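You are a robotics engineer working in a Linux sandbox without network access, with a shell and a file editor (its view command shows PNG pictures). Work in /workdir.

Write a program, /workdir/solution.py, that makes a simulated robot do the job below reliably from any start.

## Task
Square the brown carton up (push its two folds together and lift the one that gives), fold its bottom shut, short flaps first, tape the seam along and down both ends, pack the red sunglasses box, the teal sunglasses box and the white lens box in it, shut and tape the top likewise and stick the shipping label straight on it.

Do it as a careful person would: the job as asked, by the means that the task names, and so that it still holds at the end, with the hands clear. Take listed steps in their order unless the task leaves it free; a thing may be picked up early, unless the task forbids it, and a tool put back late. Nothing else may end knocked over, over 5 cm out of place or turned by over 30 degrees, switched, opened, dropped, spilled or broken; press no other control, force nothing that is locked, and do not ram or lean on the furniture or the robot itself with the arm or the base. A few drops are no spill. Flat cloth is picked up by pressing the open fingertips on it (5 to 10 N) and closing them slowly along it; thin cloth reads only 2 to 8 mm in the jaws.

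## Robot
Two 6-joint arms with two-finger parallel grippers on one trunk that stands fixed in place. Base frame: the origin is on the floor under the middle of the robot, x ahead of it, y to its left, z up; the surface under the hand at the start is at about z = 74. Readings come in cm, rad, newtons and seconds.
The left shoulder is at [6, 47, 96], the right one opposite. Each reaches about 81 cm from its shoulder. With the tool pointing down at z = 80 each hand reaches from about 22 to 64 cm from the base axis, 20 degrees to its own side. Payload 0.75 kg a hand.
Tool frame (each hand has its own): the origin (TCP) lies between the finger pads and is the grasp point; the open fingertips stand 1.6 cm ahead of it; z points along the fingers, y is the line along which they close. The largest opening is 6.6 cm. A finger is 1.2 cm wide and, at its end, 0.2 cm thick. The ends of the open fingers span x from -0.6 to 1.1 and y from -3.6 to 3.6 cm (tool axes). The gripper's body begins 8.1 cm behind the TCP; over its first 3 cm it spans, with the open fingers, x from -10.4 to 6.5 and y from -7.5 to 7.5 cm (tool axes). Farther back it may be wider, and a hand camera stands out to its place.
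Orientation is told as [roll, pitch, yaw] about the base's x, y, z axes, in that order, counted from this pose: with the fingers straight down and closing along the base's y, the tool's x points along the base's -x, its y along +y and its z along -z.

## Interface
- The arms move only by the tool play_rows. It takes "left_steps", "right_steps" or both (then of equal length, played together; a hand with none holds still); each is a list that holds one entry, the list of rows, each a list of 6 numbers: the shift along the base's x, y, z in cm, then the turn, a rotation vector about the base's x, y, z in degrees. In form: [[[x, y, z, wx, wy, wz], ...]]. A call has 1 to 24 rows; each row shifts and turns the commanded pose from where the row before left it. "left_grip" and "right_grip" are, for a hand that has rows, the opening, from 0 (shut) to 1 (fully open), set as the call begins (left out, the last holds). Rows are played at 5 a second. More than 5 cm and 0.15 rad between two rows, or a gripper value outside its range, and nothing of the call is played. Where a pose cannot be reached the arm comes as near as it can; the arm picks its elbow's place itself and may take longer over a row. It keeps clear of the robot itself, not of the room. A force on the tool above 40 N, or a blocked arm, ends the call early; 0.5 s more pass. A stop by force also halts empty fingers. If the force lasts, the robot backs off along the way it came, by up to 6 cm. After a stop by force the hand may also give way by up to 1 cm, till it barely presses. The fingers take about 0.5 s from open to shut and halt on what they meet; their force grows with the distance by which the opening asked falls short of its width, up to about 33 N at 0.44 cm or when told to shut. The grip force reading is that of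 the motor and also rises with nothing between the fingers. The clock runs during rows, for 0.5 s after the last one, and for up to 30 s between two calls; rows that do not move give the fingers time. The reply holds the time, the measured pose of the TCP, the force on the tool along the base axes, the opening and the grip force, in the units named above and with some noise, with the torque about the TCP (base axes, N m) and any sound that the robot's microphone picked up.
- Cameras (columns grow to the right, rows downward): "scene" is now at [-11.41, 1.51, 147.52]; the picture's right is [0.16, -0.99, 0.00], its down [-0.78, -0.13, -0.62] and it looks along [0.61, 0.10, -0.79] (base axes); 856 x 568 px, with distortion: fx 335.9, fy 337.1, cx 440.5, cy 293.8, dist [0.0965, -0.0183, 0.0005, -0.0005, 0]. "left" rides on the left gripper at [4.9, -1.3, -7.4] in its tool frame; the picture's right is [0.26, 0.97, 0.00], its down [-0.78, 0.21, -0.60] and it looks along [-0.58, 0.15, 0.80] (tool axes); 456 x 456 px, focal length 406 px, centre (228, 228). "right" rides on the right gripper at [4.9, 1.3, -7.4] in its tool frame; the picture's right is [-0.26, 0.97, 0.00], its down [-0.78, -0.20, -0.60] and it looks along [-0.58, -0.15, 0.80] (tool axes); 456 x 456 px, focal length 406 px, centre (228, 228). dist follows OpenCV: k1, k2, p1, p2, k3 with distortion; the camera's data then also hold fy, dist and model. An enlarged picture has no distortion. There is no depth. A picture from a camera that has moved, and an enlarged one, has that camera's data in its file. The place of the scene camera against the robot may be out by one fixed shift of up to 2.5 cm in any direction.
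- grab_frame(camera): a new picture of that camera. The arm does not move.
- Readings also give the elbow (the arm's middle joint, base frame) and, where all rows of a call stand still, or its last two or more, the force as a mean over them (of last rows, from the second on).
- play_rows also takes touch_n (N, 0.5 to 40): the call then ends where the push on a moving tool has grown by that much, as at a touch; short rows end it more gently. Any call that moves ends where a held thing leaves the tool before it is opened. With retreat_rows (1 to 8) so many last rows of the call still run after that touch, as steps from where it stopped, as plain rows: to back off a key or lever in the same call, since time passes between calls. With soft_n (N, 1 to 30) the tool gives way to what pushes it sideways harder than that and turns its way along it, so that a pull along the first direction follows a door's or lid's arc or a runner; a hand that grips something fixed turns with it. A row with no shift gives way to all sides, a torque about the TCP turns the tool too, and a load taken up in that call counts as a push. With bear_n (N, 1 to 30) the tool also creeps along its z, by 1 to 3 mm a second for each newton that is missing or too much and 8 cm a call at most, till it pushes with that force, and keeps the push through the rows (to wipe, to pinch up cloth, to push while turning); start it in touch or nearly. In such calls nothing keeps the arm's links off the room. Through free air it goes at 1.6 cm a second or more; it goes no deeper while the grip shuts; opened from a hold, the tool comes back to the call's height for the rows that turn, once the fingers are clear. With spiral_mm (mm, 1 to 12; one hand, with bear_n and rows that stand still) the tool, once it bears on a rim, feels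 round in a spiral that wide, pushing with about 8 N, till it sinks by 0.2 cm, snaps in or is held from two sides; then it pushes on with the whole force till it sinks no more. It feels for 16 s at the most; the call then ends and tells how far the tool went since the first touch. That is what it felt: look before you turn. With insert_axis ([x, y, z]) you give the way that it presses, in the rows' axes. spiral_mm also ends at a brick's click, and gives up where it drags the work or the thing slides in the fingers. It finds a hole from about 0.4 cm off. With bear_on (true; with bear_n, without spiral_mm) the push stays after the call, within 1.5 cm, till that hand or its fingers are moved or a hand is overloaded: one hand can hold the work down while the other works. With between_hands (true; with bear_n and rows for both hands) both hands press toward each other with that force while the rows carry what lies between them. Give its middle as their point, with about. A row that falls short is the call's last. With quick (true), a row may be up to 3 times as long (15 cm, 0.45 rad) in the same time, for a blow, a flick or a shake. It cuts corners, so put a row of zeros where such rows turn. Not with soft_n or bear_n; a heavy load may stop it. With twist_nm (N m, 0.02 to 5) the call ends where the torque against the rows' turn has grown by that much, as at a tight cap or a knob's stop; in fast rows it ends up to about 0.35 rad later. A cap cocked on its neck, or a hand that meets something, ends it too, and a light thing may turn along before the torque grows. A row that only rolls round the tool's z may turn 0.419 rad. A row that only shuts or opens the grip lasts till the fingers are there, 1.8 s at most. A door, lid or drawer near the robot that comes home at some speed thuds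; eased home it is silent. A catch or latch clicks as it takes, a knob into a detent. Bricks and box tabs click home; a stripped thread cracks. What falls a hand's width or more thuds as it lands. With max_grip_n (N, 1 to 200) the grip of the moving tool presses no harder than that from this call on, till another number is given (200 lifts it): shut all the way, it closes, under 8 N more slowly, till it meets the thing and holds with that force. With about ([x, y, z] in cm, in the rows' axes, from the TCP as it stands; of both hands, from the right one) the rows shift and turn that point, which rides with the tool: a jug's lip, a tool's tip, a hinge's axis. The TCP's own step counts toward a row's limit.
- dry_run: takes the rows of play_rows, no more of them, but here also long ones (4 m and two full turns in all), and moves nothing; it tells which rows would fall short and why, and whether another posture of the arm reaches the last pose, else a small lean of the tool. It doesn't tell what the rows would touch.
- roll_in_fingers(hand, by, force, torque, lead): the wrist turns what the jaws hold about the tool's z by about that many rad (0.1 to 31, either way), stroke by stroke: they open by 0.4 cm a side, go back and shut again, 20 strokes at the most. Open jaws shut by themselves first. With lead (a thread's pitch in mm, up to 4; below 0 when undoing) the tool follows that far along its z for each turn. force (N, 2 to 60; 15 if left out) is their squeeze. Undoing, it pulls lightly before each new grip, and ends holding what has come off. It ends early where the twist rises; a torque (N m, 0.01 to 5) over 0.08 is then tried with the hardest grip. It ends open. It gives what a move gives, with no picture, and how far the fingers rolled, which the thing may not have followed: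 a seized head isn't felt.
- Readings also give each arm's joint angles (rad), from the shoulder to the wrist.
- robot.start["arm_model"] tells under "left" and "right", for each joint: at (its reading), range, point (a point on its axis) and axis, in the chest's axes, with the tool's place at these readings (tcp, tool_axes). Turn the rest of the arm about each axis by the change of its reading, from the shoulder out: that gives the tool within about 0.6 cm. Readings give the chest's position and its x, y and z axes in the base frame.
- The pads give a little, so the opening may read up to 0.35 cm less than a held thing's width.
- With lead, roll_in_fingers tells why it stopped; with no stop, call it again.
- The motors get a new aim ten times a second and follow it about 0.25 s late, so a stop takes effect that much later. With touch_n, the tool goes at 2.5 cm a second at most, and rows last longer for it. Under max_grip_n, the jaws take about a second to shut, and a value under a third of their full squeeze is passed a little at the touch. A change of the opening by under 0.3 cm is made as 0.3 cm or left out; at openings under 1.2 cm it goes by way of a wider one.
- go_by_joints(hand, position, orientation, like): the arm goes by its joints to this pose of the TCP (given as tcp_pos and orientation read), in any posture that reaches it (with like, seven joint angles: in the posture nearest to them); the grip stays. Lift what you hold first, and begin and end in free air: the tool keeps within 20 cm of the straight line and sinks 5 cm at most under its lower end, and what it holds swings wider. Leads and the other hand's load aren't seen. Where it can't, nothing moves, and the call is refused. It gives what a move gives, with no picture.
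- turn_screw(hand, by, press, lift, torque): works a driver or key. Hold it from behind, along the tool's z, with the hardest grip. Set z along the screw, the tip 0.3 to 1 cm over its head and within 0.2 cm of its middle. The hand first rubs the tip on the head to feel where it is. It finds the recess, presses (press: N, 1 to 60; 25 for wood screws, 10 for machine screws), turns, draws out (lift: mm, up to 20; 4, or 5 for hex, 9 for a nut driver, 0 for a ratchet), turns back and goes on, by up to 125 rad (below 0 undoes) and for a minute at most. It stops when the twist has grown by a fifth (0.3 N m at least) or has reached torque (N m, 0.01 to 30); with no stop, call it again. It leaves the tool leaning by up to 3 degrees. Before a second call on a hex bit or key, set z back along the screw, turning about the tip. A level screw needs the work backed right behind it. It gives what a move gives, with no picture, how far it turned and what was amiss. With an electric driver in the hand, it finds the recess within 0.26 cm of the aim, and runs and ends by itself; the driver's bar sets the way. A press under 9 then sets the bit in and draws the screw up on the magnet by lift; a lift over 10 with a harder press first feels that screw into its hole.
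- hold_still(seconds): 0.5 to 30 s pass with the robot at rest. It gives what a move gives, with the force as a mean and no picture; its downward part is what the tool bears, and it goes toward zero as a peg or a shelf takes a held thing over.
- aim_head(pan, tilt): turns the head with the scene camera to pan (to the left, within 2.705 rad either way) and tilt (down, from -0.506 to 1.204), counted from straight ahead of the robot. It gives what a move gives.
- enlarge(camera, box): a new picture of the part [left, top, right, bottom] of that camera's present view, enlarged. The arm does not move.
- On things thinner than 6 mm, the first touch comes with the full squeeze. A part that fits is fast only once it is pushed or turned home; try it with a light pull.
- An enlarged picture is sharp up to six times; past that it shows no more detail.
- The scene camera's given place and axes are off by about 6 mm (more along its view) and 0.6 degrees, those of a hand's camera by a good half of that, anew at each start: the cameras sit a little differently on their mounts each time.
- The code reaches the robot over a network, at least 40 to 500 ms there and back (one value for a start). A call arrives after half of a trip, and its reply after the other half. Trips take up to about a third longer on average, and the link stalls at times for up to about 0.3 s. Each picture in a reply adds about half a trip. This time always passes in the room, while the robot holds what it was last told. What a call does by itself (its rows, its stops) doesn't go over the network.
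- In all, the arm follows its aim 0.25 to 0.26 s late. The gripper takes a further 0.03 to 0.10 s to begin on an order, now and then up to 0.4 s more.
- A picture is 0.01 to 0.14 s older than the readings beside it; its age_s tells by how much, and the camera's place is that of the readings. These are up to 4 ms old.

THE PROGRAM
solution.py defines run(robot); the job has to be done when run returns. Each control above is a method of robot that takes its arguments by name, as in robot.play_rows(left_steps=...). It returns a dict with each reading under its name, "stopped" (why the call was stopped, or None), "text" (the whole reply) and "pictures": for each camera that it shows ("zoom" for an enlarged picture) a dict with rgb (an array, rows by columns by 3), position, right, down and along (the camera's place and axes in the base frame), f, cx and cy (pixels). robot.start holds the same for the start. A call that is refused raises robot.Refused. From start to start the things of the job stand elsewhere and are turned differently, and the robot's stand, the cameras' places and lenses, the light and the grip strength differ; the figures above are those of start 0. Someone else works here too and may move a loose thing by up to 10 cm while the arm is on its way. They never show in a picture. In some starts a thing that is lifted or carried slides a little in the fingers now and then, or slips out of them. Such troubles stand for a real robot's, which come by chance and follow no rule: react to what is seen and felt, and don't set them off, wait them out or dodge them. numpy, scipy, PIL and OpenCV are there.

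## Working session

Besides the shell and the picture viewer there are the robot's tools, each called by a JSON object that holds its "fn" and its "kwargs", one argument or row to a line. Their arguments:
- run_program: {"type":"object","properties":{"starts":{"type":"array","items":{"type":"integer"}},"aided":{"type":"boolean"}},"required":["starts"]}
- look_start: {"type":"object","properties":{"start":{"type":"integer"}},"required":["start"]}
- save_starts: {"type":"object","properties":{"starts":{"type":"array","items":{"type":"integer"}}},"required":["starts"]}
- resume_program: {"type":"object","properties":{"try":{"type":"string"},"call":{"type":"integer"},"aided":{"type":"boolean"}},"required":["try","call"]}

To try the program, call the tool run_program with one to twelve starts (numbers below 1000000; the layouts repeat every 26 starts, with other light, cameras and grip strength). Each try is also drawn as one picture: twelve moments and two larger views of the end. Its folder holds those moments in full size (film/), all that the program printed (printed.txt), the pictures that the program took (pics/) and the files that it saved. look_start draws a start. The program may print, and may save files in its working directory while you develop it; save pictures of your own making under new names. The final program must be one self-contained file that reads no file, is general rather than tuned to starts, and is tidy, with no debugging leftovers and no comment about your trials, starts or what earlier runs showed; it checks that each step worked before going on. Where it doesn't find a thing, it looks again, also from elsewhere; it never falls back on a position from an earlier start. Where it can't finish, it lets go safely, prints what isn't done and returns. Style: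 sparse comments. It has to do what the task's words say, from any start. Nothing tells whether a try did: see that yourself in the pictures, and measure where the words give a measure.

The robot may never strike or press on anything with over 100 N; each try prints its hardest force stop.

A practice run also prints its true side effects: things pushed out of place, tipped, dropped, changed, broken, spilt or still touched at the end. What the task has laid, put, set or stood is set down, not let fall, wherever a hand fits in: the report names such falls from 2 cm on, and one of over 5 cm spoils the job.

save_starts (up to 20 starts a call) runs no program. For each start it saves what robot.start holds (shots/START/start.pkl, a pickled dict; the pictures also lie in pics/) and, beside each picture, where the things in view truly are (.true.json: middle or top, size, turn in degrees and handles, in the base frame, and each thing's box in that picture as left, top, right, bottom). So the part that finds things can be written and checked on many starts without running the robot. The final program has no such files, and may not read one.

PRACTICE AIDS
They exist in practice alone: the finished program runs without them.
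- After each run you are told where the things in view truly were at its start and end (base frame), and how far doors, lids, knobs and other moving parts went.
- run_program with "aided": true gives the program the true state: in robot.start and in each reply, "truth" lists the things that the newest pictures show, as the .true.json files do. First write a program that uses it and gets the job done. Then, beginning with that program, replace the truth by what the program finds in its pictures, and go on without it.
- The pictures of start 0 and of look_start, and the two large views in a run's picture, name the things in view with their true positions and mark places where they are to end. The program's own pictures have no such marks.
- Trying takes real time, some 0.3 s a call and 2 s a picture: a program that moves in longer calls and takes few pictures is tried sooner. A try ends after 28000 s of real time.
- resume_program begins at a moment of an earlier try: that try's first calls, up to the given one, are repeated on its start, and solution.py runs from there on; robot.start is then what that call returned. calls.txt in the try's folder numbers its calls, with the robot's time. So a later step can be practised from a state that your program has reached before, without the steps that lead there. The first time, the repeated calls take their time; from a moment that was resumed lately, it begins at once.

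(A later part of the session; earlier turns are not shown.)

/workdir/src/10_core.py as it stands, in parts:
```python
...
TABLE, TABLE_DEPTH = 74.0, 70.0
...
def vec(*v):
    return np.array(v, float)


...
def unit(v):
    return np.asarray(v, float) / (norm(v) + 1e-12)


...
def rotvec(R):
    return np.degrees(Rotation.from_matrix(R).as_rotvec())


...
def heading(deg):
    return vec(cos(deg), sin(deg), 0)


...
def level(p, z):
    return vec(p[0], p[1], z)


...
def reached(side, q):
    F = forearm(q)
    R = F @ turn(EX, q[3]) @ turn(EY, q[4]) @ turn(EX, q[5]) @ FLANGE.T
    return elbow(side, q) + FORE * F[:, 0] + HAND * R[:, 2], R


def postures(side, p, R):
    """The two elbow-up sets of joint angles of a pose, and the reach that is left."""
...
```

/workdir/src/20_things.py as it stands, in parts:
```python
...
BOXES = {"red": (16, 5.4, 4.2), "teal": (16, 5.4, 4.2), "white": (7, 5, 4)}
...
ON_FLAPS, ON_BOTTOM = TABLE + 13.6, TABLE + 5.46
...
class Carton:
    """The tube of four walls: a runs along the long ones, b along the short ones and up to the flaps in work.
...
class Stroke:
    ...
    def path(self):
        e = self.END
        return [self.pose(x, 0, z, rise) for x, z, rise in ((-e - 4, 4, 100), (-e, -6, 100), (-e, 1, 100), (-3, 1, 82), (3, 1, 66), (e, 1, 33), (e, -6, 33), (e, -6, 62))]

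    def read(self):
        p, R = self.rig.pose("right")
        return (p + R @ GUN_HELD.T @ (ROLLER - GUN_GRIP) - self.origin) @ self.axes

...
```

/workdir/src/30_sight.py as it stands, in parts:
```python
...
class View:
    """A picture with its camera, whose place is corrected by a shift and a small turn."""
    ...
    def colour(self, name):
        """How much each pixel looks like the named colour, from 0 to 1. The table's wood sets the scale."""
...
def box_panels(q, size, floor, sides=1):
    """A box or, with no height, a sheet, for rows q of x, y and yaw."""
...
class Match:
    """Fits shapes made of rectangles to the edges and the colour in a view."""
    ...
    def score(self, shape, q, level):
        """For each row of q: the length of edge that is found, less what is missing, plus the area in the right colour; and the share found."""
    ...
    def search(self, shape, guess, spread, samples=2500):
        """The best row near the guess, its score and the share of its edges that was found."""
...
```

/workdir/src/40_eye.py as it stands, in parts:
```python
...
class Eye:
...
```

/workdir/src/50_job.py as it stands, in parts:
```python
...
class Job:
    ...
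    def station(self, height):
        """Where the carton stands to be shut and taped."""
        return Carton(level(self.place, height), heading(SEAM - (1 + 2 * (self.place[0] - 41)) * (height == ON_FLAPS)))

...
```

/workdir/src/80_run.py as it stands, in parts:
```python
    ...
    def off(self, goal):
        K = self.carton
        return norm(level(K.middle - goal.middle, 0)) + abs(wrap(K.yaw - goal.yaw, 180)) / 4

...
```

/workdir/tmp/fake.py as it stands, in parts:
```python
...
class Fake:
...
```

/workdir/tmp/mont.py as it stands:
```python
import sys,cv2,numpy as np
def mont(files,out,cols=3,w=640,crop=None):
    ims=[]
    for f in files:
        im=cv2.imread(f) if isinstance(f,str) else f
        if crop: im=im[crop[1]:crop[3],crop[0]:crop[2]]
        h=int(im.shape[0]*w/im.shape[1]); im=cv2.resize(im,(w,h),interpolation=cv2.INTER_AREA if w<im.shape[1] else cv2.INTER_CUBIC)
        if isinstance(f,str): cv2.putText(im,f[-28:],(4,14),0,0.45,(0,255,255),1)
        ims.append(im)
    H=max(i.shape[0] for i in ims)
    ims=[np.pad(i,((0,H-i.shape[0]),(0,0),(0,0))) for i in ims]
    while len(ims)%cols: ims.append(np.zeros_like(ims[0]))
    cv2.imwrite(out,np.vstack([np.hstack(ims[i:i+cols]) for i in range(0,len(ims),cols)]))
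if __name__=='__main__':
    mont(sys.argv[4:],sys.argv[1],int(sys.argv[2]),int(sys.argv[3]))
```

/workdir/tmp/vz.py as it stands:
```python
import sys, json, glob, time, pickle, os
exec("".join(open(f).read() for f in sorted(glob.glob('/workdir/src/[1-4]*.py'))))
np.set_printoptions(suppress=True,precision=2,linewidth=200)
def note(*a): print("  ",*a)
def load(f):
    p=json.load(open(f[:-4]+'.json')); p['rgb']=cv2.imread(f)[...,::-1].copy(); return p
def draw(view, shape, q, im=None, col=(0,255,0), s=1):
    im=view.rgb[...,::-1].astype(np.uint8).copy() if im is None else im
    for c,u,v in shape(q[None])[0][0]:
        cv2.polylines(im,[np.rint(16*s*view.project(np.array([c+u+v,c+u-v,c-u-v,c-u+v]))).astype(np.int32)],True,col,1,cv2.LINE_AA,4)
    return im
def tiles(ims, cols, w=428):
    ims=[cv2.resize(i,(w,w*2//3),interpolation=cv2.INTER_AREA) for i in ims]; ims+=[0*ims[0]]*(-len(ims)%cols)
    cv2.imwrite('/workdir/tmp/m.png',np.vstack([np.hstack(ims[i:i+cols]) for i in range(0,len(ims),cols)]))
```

```bash
cd /workdir; for s in 3 6 5; do echo == $s; grep -v -E "^ *(gun|sheet|box |calibrated|\[|MARK)" runs/080_start$s/notes.txt | cut -c1-200; done; ls runs/080_start[356]/pics/*left.png
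```

```text
== 3
   carton 260 0.92
   wide [(272, 0.88), (273, 0.89)]
   LOOK 83 lies [ 36.6 -19.8 -96.1   2.    0.    0.    0.    0. ] | truth [36.1, -19.7, 74.2] -96.0 {bw178, bt0, bb0}
   park teal left [ 0.  0. -1.] [29.75 31.   76.1 ] 180
   below 37 0.41 [-0.48 -0.36  0.  ] 7.5
   take teal [-0.07  0.08  2.24] [ 0.4 -0.6  8.2]
   below 37 0.38 [-1.56 -6.51  0.  ] -4.5
   TROUBLE 100 the teal box has been moved
   carton 262 0.91
   LOOK 108 lies [ 36.5 -19.8 -96.3   2.    0.    0.    0.    0. ] | truth [36.1, -19.7, 74.2] -96.0 {bw178, bt0, bb0}
   park teal left [ 0.  0. -1.] [29.75 31.   76.1 ] 0
   below 53 0.42 [-2.06 -0.    0.  ] -2.8
   TROUBLE 118 the teal box has been moved
   carton 259 0.91
   LOOK 125 lies [ 36.6 -19.8 -96.2   2.    0.    0.    0.    0. ] | truth [36.1, -19.7, 74.2] -96.0 {bw178, bt0, bb0}
   park teal left [ 0.  0. -1.] [29.75 31.   76.1 ] 0
   below 56 0.52 [-2.1  -0.09  0.  ] -2.3
   TROUBLE 135 the teal box has been moved
== 6
   carton 245 0.87
   wide [(244, 0.87), (235, 0.82)]
   LOOK 86 lies [ 34.3  -6.9 -93.5   2.    0.    0.    0.    0. ] | truth [33.7, -7.3, 74.2] -94.0 {bw178, bb0}
   park red left [ 0.  0. -1.] [29.75 41.75 76.1 ] 0
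   below 50 0.18 [-3.23 -0.64  0.  ] 2.4
   TROUBLE 97 the red box has been moved
   carton 217 0.83
   LOOK 104 lies [ 34.3  -7.7 -93.5   2.    0.    0.    0.    0. ] | truth [33.7, -7.3, 74.2] -94.0 {bw178, bb0}
   park red left [ 0.  0. -1.] [29.75 41.75 76.1 ] 0
   below 54 0.25 [-3.33 -0.83  0.  ] 5.3
   TROUBLE 114 the red box has been moved
   carton 217 0.81
   LOOK 121 lies [ 34.2  -7.7 -93.6   2.    0.    0.    0.    0. ] | truth [33.7, -7.3, 74.2] -94.0 {bw178, bb0}
   park red left [ 0.  0. -1.] [29.75 41.75 76.1 ] 0
   below 53 0.23 [-3.35 -0.69  0.  ] 4.2
   TROUBLE 131 the red box has been moved
== 5
   carton 241 0.91
   wide [(242, 0.89), (236, 0.88)]
   LOOK 83 lies [ 50.8  -5.7 -89.9   2.    0.    0.    0.    0. ] | truth [49.9, -6.0, 74.2] -90.0 {rb0}
   park red left [ 0.  0. -1.] [39.5 41.5 76.1] 0
   below 59 0.63 [-1.88 -0.19  0.  ] 1.5
   take red [-0.06 -0.09 -0.33] [ 1.  -0.3  0.9]
   gap 5.29
   set down [-0.16 -0.13 -0.63]
   carton 247 0.85
   LOOK 112 lies [ 50.9  -6.5 -89.8   2.    0.    0.    0.    0. ] | truth [49.9, -6.0, 74.2] -90.0 {}
   park white left [ 0.43 -0.39 -0.81] [57.5 41.5 76. ] 30
   below 39 0.86 [-0.02  0.25  0.  ] 0.2
   take white [-0.04 -0.02  0.45] [ 1.1 -0.9  1.4]
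   gap 5.62
   below 43 0.87 [0.09 0.73 0.  ] -4.2
   take white [-0.03  0.01 -0.11] [-2.9  2.2  1.5]
   gap 5.69
   below 28 0.5 [0.37 0.94 0.  ] -6.8
   take white [ 0.06 -0.03 -0.36] [-4.1  1.1  3.4]
   gap 5.58
   below 23 0.37 [0.47 1.23 0.  ] -5.1
   TROUBLE 148 the white box has been moved
   carton 251 0.87
   LOOK 157 lies [ 50.8  -5.8 -89.8   2.    0.    0.    0.    0. ] | truth [49.9, -6.0, 74.2] -90.0 {}
   park white left [ 0.75 -0.16 -0.64] [56. 40. 76.] 285
   below 32 0.84 [0.05 0.26 0.  ] 0.0
   take white [-0.01  0.34 -0.03] [-3.5  4.7  2.6]
   gap 5.08
   set down [-0.32 -0.1  -0.14]
   carton 249 0.87
   LOOK 189 lies [ 50.7  -5.7 -89.2   2.    0.    0.    0.    0. ] | truth [49.9, -6.0, 74.2] -90.0 {}
   carton 261 0.91
   LOOK 200 lies [ 50.8  -6.4 -90.    2.    0.    0.    0.    0. ] | truth [49.9, -6.0, 74.2] -90.0 {}
   plan left 1.91 
   moved? [-0.08  0.05  0.11] 215 211
   push 0.17 1.93
   lift 1.73
   TROUBLE 217 stopped in row 7 (right hand): the arm was blocked; the commanded pose is now the measured one
   carton 235 0.84
   LOOK 229 lies [ 53.   -0.9 -89.3   2.    0.    0.    0.    0. ] | truth [52.1, -1.2, 74.2] -90.0 {}
   plan left 2.0 
   moved? [-0.23 -0.56 -0.54] 204 201
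   push 0.86 2.19
   push 0.5 2.11
   lift 1.29
   carton 194 0.67
   plan right 1.95 (20, 30, -1, -5, array([ 44. , -13.5,  87.6]), -80.0)
   moved? [0.16 0.1  0.52] 142 140
   pinch 0.32
   carton 223 0.84
   LOOK 275 z88 [ 44.5 -14.  -82.   42.8  -0.7   3.9  -0.4  -1.9] | truth [37.4, -8.4, 87.6] -82.0 {bb-1, rb0, rw42, rt1}
   carton 225 0.86
   LOOK 278 z88 [ 44.4 -13.8 -81.9  43.5   0.9   2.6   5.4  -3.5] | truth [37.4, -8.4, 87.6] -82.0 {bb-1, rb0, rw42, rt1}
   pair -2.11 [(16, 10, 1), (0, 10, 1)]
   TROUBLE 278 the arms find no way to work together there
   carton 219 0.84
   LOOK 285 z88 [ 44.4 -13.8 -81.7  43.3  -0.2   2.7   0.4  -1.6] | truth [37.4, -8.4, 87.6] -82.0 {bb-1, rb0, rw42, rt1}
   pair -2.09 [(16, 10, 1), (0, 10, 1)]
   TROUBLE 285 the arms find no way to work together there
   carton 206 0.79
   LOOK 292 z88 [ 44.6 -13.9 -83.1  44.    0.6   4.1   2.   -1.7] | truth [37.4, -8.4, 87.6] -82.0 {bb-1, rb0, rw42, rt1}
   pair -2.15 [(16, 20, 1), (0, 10, 1)]
   TROUBLE 292 the arms find no way to work together there
runs/080_start3/pics/000_left.png
runs/080_start3/pics/117_left.png
runs/080_start3/pics/123_left.png
runs/080_start3/pics/142_left.png
runs/080_start3/pics/160_left.png
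runs/080_start5/pics/000_left.png
runs/080_start5/pics/120_left.png
runs/080_start5/pics/150_left.png
runs/080_start5/pics/159_left.png
runs/080_start5/pics/169_left.png
runs/080_start5/pics/179_left.png
runs/080_start5/pics/200_left.png
runs/080_start6/pics/000_left.png
runs/080_start6/pics/120_left.png
runs/080_start6/pics/137_left.png
runs/080_start6/pics/155_left.png
```

```bash
cd /workdir; python3 tmp/mont.py tmp/m.png 5 300 runs/080_start3/pics/{117,123,142}_left.png runs/080_start6/pics/120_left.png runs/080_start5/pics/{120,150,159,179,200}_left.png; sed -n '200,218p' runs/080_start5/log.txt | cut -c1-230
```

```text
195 enlar {'camera': 'scene'} 
196 enlar {'camera': 'scene'} 
197 enlar {'camera': 'scene'} 
MARK stand
198 play_  L d[0. 0. 0.] tip[ 27.2  52.7 105.8] F[ 1. -1.  1.] g6.5 
199 play_  R d[0. 0. 0.] tip[ 26.5 -51.5 107. ] F[-0. -0. -0.] g3.0 
200 enlar {'camera': 'scene'} 
201 play_ {'right_grip': 0.0} R d[ 0. -0. -0.] tip[ 26.5 -51.5 107. ] F[-1.  0. -0.] g0.0 
202 play_  R d[ 21.5  13.7 -23.3] tip[ 47.3 -37.2  83.6] F[-4.  1.  1.] g0.0 
203 play_ {'left_grip': 0.0} L d[ 0.  0. -0.] tip[ 27.2  52.6 105.8] F[0. 0. 0.] g0.0 
204 play_  L d[ 21.4 -42.1 -22.6] tip[48.2 10.2 82.9] F[-3.  2.  1.] g0.0 
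205 play_  L d[-0.9 -3.1 -2.5] tip[47.4  7.  80.5] F[-3.  2.  1.] g0.0 
206 enlar {'camera': 'scene'} 
207 play_  L d[-0.1  0.  -6. ] tip[47.4  6.8 74.9] F[1. 0. 1.] g0.0 R d[ 0.  -0.  -6.5] tip[ 47.9 -37.2  77.5] F[2. 0. 1.] g0.0 
208 play_ {'touch_n': 7} L d[-0.1  0.  -5.6] tip[47.3  6.9 74. ] F[-0.  0.  3.] g0.0 STOP stopped in row 5 (left hand): the force on the tool changed by as much as was asked; the commanded pose now lies on the row's line, as far a
209 play_ {'touch_n': 7} L d[-0.1  0.  -4.7] tip[47.4  6.8 74. ] F[-2.  2.  3.] g0.0 STOP stopped in row 5 (left hand): the force on the tool changed by as much as was asked; the commanded pose now lies on the row's line, as far a
210 play_ {'touch_n': 7} R d[ 0.  -0.  -5.6] tip[ 48.  -37.3  74.8] F[-1. -1.  5.] g0.0 STOP stopped in row 11 (right hand): the force on the tool changed by as much as was asked; the commanded pose now lies on the row's line, as 
211 play_ {'touch_n': 7} R d[ 0. -0. -3.] tip[ 48.  -37.3  74.8] F[-1.  1.  4.] g0.0 STOP stopped in row 4 (right hand): the force on the tool changed by as much as was asked; the commanded pose now lies on the row's line, as far 
212 play_  R d[-0.   0.   0.8] tip[ 47.7 -37.4  74.8] F[ 2.  1. -2.] g0.0 
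```

View /workdir/tmp/m.png

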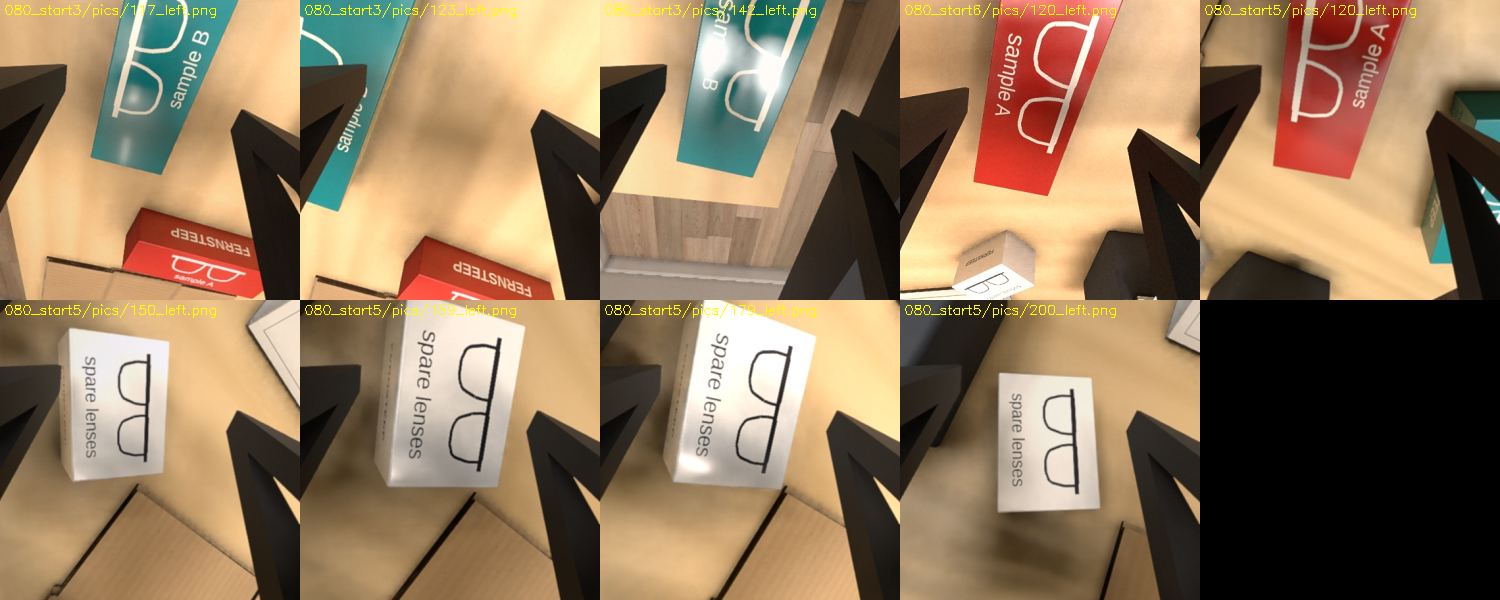

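```bash
cd /workdir; sed -n '219,226p' runs/080_start5/log.txt | cut -c1-200; grep -n -A22 "^229 " runs/080_start5/log.txt | tail -13 | cut -c1-150;  sed -n '96,104p' runs/080_start3/log.txt | cut -c1-170
```

```text
213 play_  R d[ 0.   5.4 -0. ] tip[ 47.7 -33.6  74.9] F[ -3. -10.  -1.] g0.0 
214 play_  R d[0.2 0.5 7.7] tip[ 48.3 -32.6  82.2] F[  1. -11.  -1.] g0.0 
215 play_  R d[0.1 1.8 2.7] tip[ 48.9 -31.5  85.2] F[  1. -19.   3.] g0.0 
216 play_  L d[-0.  0. -0.] tip[48.4  8.2 73.9] F[-2. 16.  8.] g0.0 R d[0.1 2.5 1.8] tip[ 49.7 -30.7  87.2] F[ -0. -24.   4.] g0.0 
217 play_  R d[0.1 5.9 1.9] tip[ 51.3 -29.9  89.1] F[ 2. -0. -0.] g0.0 STOP stopped in row 7 (right hand): the arm was blocked; the commanded pose is now the measured one 
218 play_ {'left_grip': 0.45} L d[0. 0. 0.] tip[49.1  8.4 74.5] F[ 4. -0.  5.] g2.8 
219 play_ {'right_grip': 0.45} R d[ 0. -0. -0.] tip[ 51.6 -31.4  88.9] F[  2. -12.   3.] g3.0 
220 play_  L d[ 0.  -0.   2.5] tip[48.6  9.1 74.5] F[ 5.  1. -4.] g3.0 
246-239 play_ {'touch_n': 7} R d[ 0.  -0.  -3.9] tip[ 50.7 -31.9  74.8] F[1. 0. 2.] g0.0 STOP stopped in row 4 (right hand): the force on the tool cha
247-240 play_  R d[-0.   0.   0.8] tip[ 50.5 -32.   74.7] F[4. 1. 0.] g0.0 
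248-241 play_  R d[-0.   5.4 -0. ] tip[ 50.9 -28.6  75.6] F[ -4. -12.   0.] g0.0 
249-242 play_  R d[ 0.  -5.4  0. ] tip[ 50.5 -31.9  74.9] F[ 4.  0. -2.] g0.0 
250-243 play_  R d[ 0.  -0.  -0.5] tip[ 50.7 -31.9  74.7] F[ 1.  0. -0.] g0.0 
251-244 play_  R d[-0.   5.4 -0. ] tip[ 51.  -28.5  75.2] F[ -4. -12.   3.] g0.0 
252-245 play_  R d[0.2 0.5 8.2] tip[ 51.1 -26.9  81.9] F[ 2. -7. -0.] g0.0 
253-246 play_  R d[0.1 1.8 2.7] tip[ 51.4 -25.   85.1] F[ 1. -9.  3.] g0.0 
254-247 play_  L d[-0.  0. -0.] tip[49.9 13.3 73.7] F[-0.  6.  3.] g0.0 R d[0.  2.5 1.8] tip[ 52.  -22.8  87.7] F[  1. -11.   7.] g0.0 
255-248 play_  R d[0.  5.9 1.9] tip[ 52.  -16.   91.6] F[-2. -6. 10.] g0.0 
256-249 hold_ {'seconds': 3} L d[0 0 0] tip[49.9 13.3 73.7] F[-1.  6.  3.] g0.0 R d[0 0 0] tip[ 52.  -15.8  91.7] F[-1. -5.  9.] g0.0 
257-250 play_  R d[ -0.2 -11.2  -9.1] tip[ 51.  -27.3  81.3] F[-1. -3.  2.] g0.0 
258-251 play_  R d[-0.1 -6.3  7.5] tip[ 50.3 -33.3  86.4] F[-1.  0. -2.] g0.0 
94 grab_ {'camera': 'left'} 
95 play_  L d[-0.3  0.5 -3. ] tip[32.2 23.4 81.1] F[ 0. -0.  1.] g6.6 
96 play_  L d[ 0.  -0.  -1.2] tip[32.3 23.4 80. ] F[ 0. -1.  1.] g6.6 
97 play_ {'touch_n': 9} L d[ 0.   0.  -4.1] tip[32.3 23.5 78.2] F[ 1. -1.  5.] g6.6 STOP stopped in row 7 (left hand): the force on the tool changed by as much as was ask
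98 play_ {'touch_n': 9} L d[ 0.   0.  -2.3] tip[32.3 23.5 78.2] F[ 0. -1.  8.] g6.6 STOP stopped in row 4 (left hand): the force on the tool changed by as much as was ask
99 play_  L d[-0.  -0.   4.7] tip[31.6 24.  81.9] F[ 0.  0. -2.] g6.6 
100 grab_ {'camera': 'left'} 
101 play_ {'left_grip': 1.0} L d[ 0. -0.  0.] tip[31.6 24.  82. ] F[ 0.  0. -2.] g6.6 
102 play_ {'right_grip': 0.45} R d[ 0. -0. -0.] tip[ 27.7 -52.2 106.5] F[-0. -0.  0.] g3.0 
```

```bash
cd /workdir; cat tmp/fake.py; cat > tmp/v7.py <<'EOF'
exec(open('/workdir/tmp/vz.py').read())
import re
ims=[]
for s,n,name,c,yaw in ((3,117,'teal',(32.8,22.2),84),(3,142,'teal',(25.3,19.4),82),(6,120,'red',(35.3,15.3),-17),(5,120,'red',(38.6,12.4),-156)):
    x=np.array(re.search(r'calibrated \[(.*?)\]',open(f'runs/080_start{s}/notes.txt').read()).group(1).split(),float)
    p=load(f'runs/080_start{s}/pics/{n}_left.png'); A=np.c_[p['right'],p['down'],p['along']]; M=np.c_[unit(vec(.26,.97,0)),unit(vec(-.78,.21,-.6)),unit(vec(-.58,.15,.8))]
    U,_,V=np.linalg.svd(A@M.T); R=U@V; t=vec(*p['position'])-R@vec(4.9,-1.3,-7.4); q,S=reached('left',postures('left',t,R)[0][0]+x[6:12]); at=vec(*p['position'])
    v=View(p,np.r_[q+S@R.T@(at-t)-at,rotvec(S@R.T)],0.7); sh=lambda q:box_panels(q,BOXES[name],TABLE)
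    m=Match(v,level(c,76),name,0.4,ndimage.binary_dilation(v.colour("black") > 0.7, iterations=3)); r=m.search(sh,(*c,yaw),(.7,.7,4),600); print(r,m.score(sh,vec(*c,yaw)[None],2),m.cm)
    im=draw(v,sh,vec(*c,yaw)); draw(v,sh,r[0],im,(255,0,255)); ims.append(im)
cv2.imwrite('tmp/m.png',np.hstack(ims))
EOF
python3 tmp/v7.py
```

```text
"""offline robot: perfect tracking, truth frozen; for checking plans"""
import numpy as np, pickle, json, glob
from scipy.spatial.transform import Rotation
class Fake:
    class Refused(Exception): pass
    def __init__(s, S, k):
        s.S=S; s.start=pickle.load(open(f'/workdir/shots/{k}/start.pkl','rb')); s.st=dict(s.start); s.n=0
        T={}
        for f in glob.glob(f'/workdir/shots/{k}/pics/*.true.json'):
            d=json.load(open(f)); d=d if isinstance(d,list) else d.get('things',d)
            for t in d: T[t['name']]=t
        s.st['truth']=s.start['truth']=list(T.values()); s.st['text']=''; s.st['stopped']=None
        s.st['pictures']=dict(s.start['pictures'],zoom=None)
    def pose(s,side): return np.array(s.st[side+'_tcp_pos']), Rotation.from_euler('xyz',s.st[side+'_orientation']).as_matrix()@s.S.DOWN
    def q(s,side):
        q=np.degrees(np.delete(s.st[side+'_joint angles'],2)); return q*[-1,1,1,-1,1,-1] if side=='left' else q
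    def put(s,side,p,R,like):
        S=s.S; both,spare=S.postures(side,p,R); q=min((like+S.wrap(c-like) for c in both),key=lambda c:np.abs(c-like)[3:].sum())
        if spare<0 or (q<S.LIMITS[:,0]-1).any() or (q>S.LIMITS[:,1]+1).any(): print('      !! limit',side,p.round(1),q.round(),round(spare,1))
        s.st[side+'_tcp_pos']=p; s.st[side+'_orientation']=Rotation.from_matrix(R@S.DOWN).as_euler('xyz')
        s.st[side+'_joint angles']=np.radians(np.insert(q*[-1,1,1,-1,1,-1] if side=='left' else q,2,0))
    def play_rows(s,**kw):
        s.st=dict(s.st,stopped=None); s.n+=1
        for side in('left','right'):
            if side+'_grip' in kw: s.st[side+'_finger_gap']=6.6*kw[side+'_grip']
            for r in kw.get(side+'_steps',[[]])[0]:
                assert np.linalg.norm(r[:3])<=5 and np.linalg.norm(r[3:])<=8.59,r
                p,R=s.pose(side); p=p+r[:3]; R=s.S.spin(r[3:])@R
                if 'touch_n' in kw and (p+1.6*R[:,2])[2]<74: s.st['stopped']='touch'; break
                s.put(side,p,R,s.q(side))
        return s.st
    def go_by_joints(s,hand,position,orientation,like):
        s.st=dict(s.st,stopped=None); q=np.degrees(np.delete(like,2)); q=q*[-1,1,1,-1,1,-1] if hand=='left' else q
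        print('      hop',hand,s.q(hand).round(),q.round())
        s.put(hand,np.array(position),Rotation.from_euler('xyz',orientation).as_matrix()@s.S.DOWN,q); return s.st
    def grab_frame(s,**k): return s.st
    enlarge=hold_still=aim_head=grab_frame
(array([33.92, 24.81, 83.12]), np.float64(39.68809582681058), np.float64(0.7295785286195351)) (array([9.56]), array([0.21])) 17.164253472831145
(array([25.46, 17.18, 79.92]), np.float64(52.376670605487426), np.float64(0.4592635740853923)) (array([-11.85]), array([0.13])) 17.99435637508368
(array([ 32.37,  15.65, -17.35]), np.float64(50.699173564981066), np.float64(0.3333543385073823)) (array([28.3]), array([0.45])) 17.428142238092942
(array([  37.19,   11.27, -153.59]), np.float64(56.71341296765015), np.float64(0.6550633936555228)) (array([20.39]), array([0.21])) 18.004694691882452
```

View /workdir/tmp/m.png

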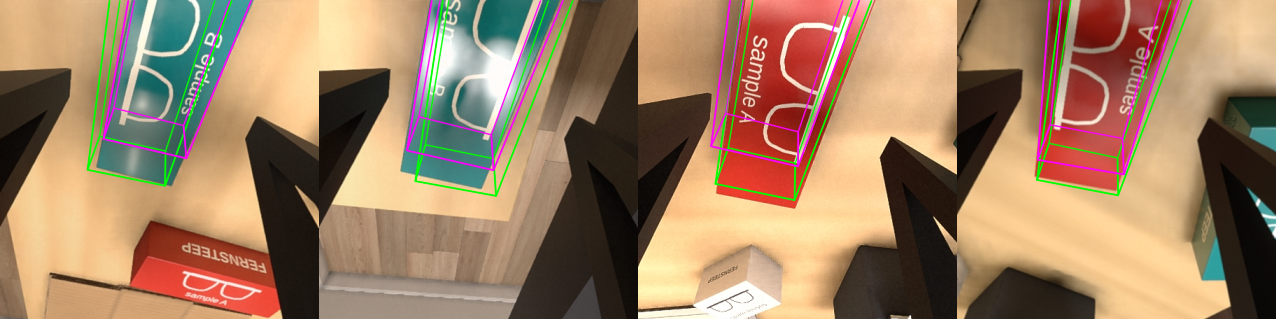

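```bash
cd /workdir; cat > tmp/off.py <<'EOF'
import sys, glob, pickle, json, time, types
exec("".join(open(f).read() for f in sorted(glob.glob('/workdir/src/[1-8]*.py'))))
np.set_printoptions(suppress=True,precision=1,linewidth=200,legacy="1.25")
sys.path.insert(0,'/workdir/tmp'); from fake import Fake
N=[]
def note(*a): N.append(a)
def mark(*a): pass
class Planned(Exception): pass
Eye.show=lambda *a,**k:None
def job(near=22,edge=40,k=1):
    j=Job(Fake(types.SimpleNamespace(**globals()),k)); j.near,j.edge=near,edge
    def stop(*a,**k): raise Planned()
    j.approach=stop; return j
def room(f,*a):
    N.clear()
    try: f(*a)
    except Planned: pass
    except NoWay: return N[-1][1] if N and N[-1][0]=='pair' else -9
    return N[-1][1] if N[-1][0]=='pair' else N[-1][2]
EOF
cat > tmp/o1.py <<'EOF'
exec(open('/workdir/tmp/off.py').read())
for near,xs in ((20,(34,38,42)),(29,(40,43))):
    j=job(near)
    for x in xs:
        for y in (2,-3,-8):
            out=[]
            for yaw in (-35,-50,-65,-80,-95):
                j.carton=Carton(vec(x,y,ON_FLAPS),heading(yaw),corner=43); out.append(room(j.square,j.station(ON_FLAPS)))
            print(near,x,y,out,flush=True)
EOF
time python3 tmp/o1.py
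```

```text
20 34 2 [2.0, 2.0, 2.0, 2.0, 1.76]
20 34 -3 [1.86, 2.0, 2.0, 2.0, 1.76]
20 34 -8 [2.0, 2.0, 2.0, 1.76, 1.34]
20 38 2 [2.0, 2.0, 2.0, 2.0, 1.76]
20 38 -3 [2.0, 2.0, 2.0, 1.76, 1.71]
20 38 -8 [2.0, 2.0, 2.0, 1.76, 0.39]
20 42 2 [-0.86, 2.0, 1.89, 1.76, 1.39]
20 42 -3 [1.38, 2.0, 2.0, 1.76, 0.39]
20 42 -8 [2.0, 2.0, 1.76, 0.25, -0.29]
29 40 2 [0.7, 2.0, 2.0, 1.81, 1.25]
29 40 -3 [2.0, 2.0, 2.0, 1.25, 0.32]
29 40 -8 [2.0, 2.0, 1.25, 1.25, 0.42]
29 43 2 [-1.65, 2.0, 2.0, 1.25, 0.63]
29 43 -3 [0.56, 2.0, 2.0, 1.25, 0.42]
29 43 -8 [2.0, 2.0, 1.25, 0.42, -0.47]
real	0m41.671s
user	0m41.248s
sys	0m0.080s
```

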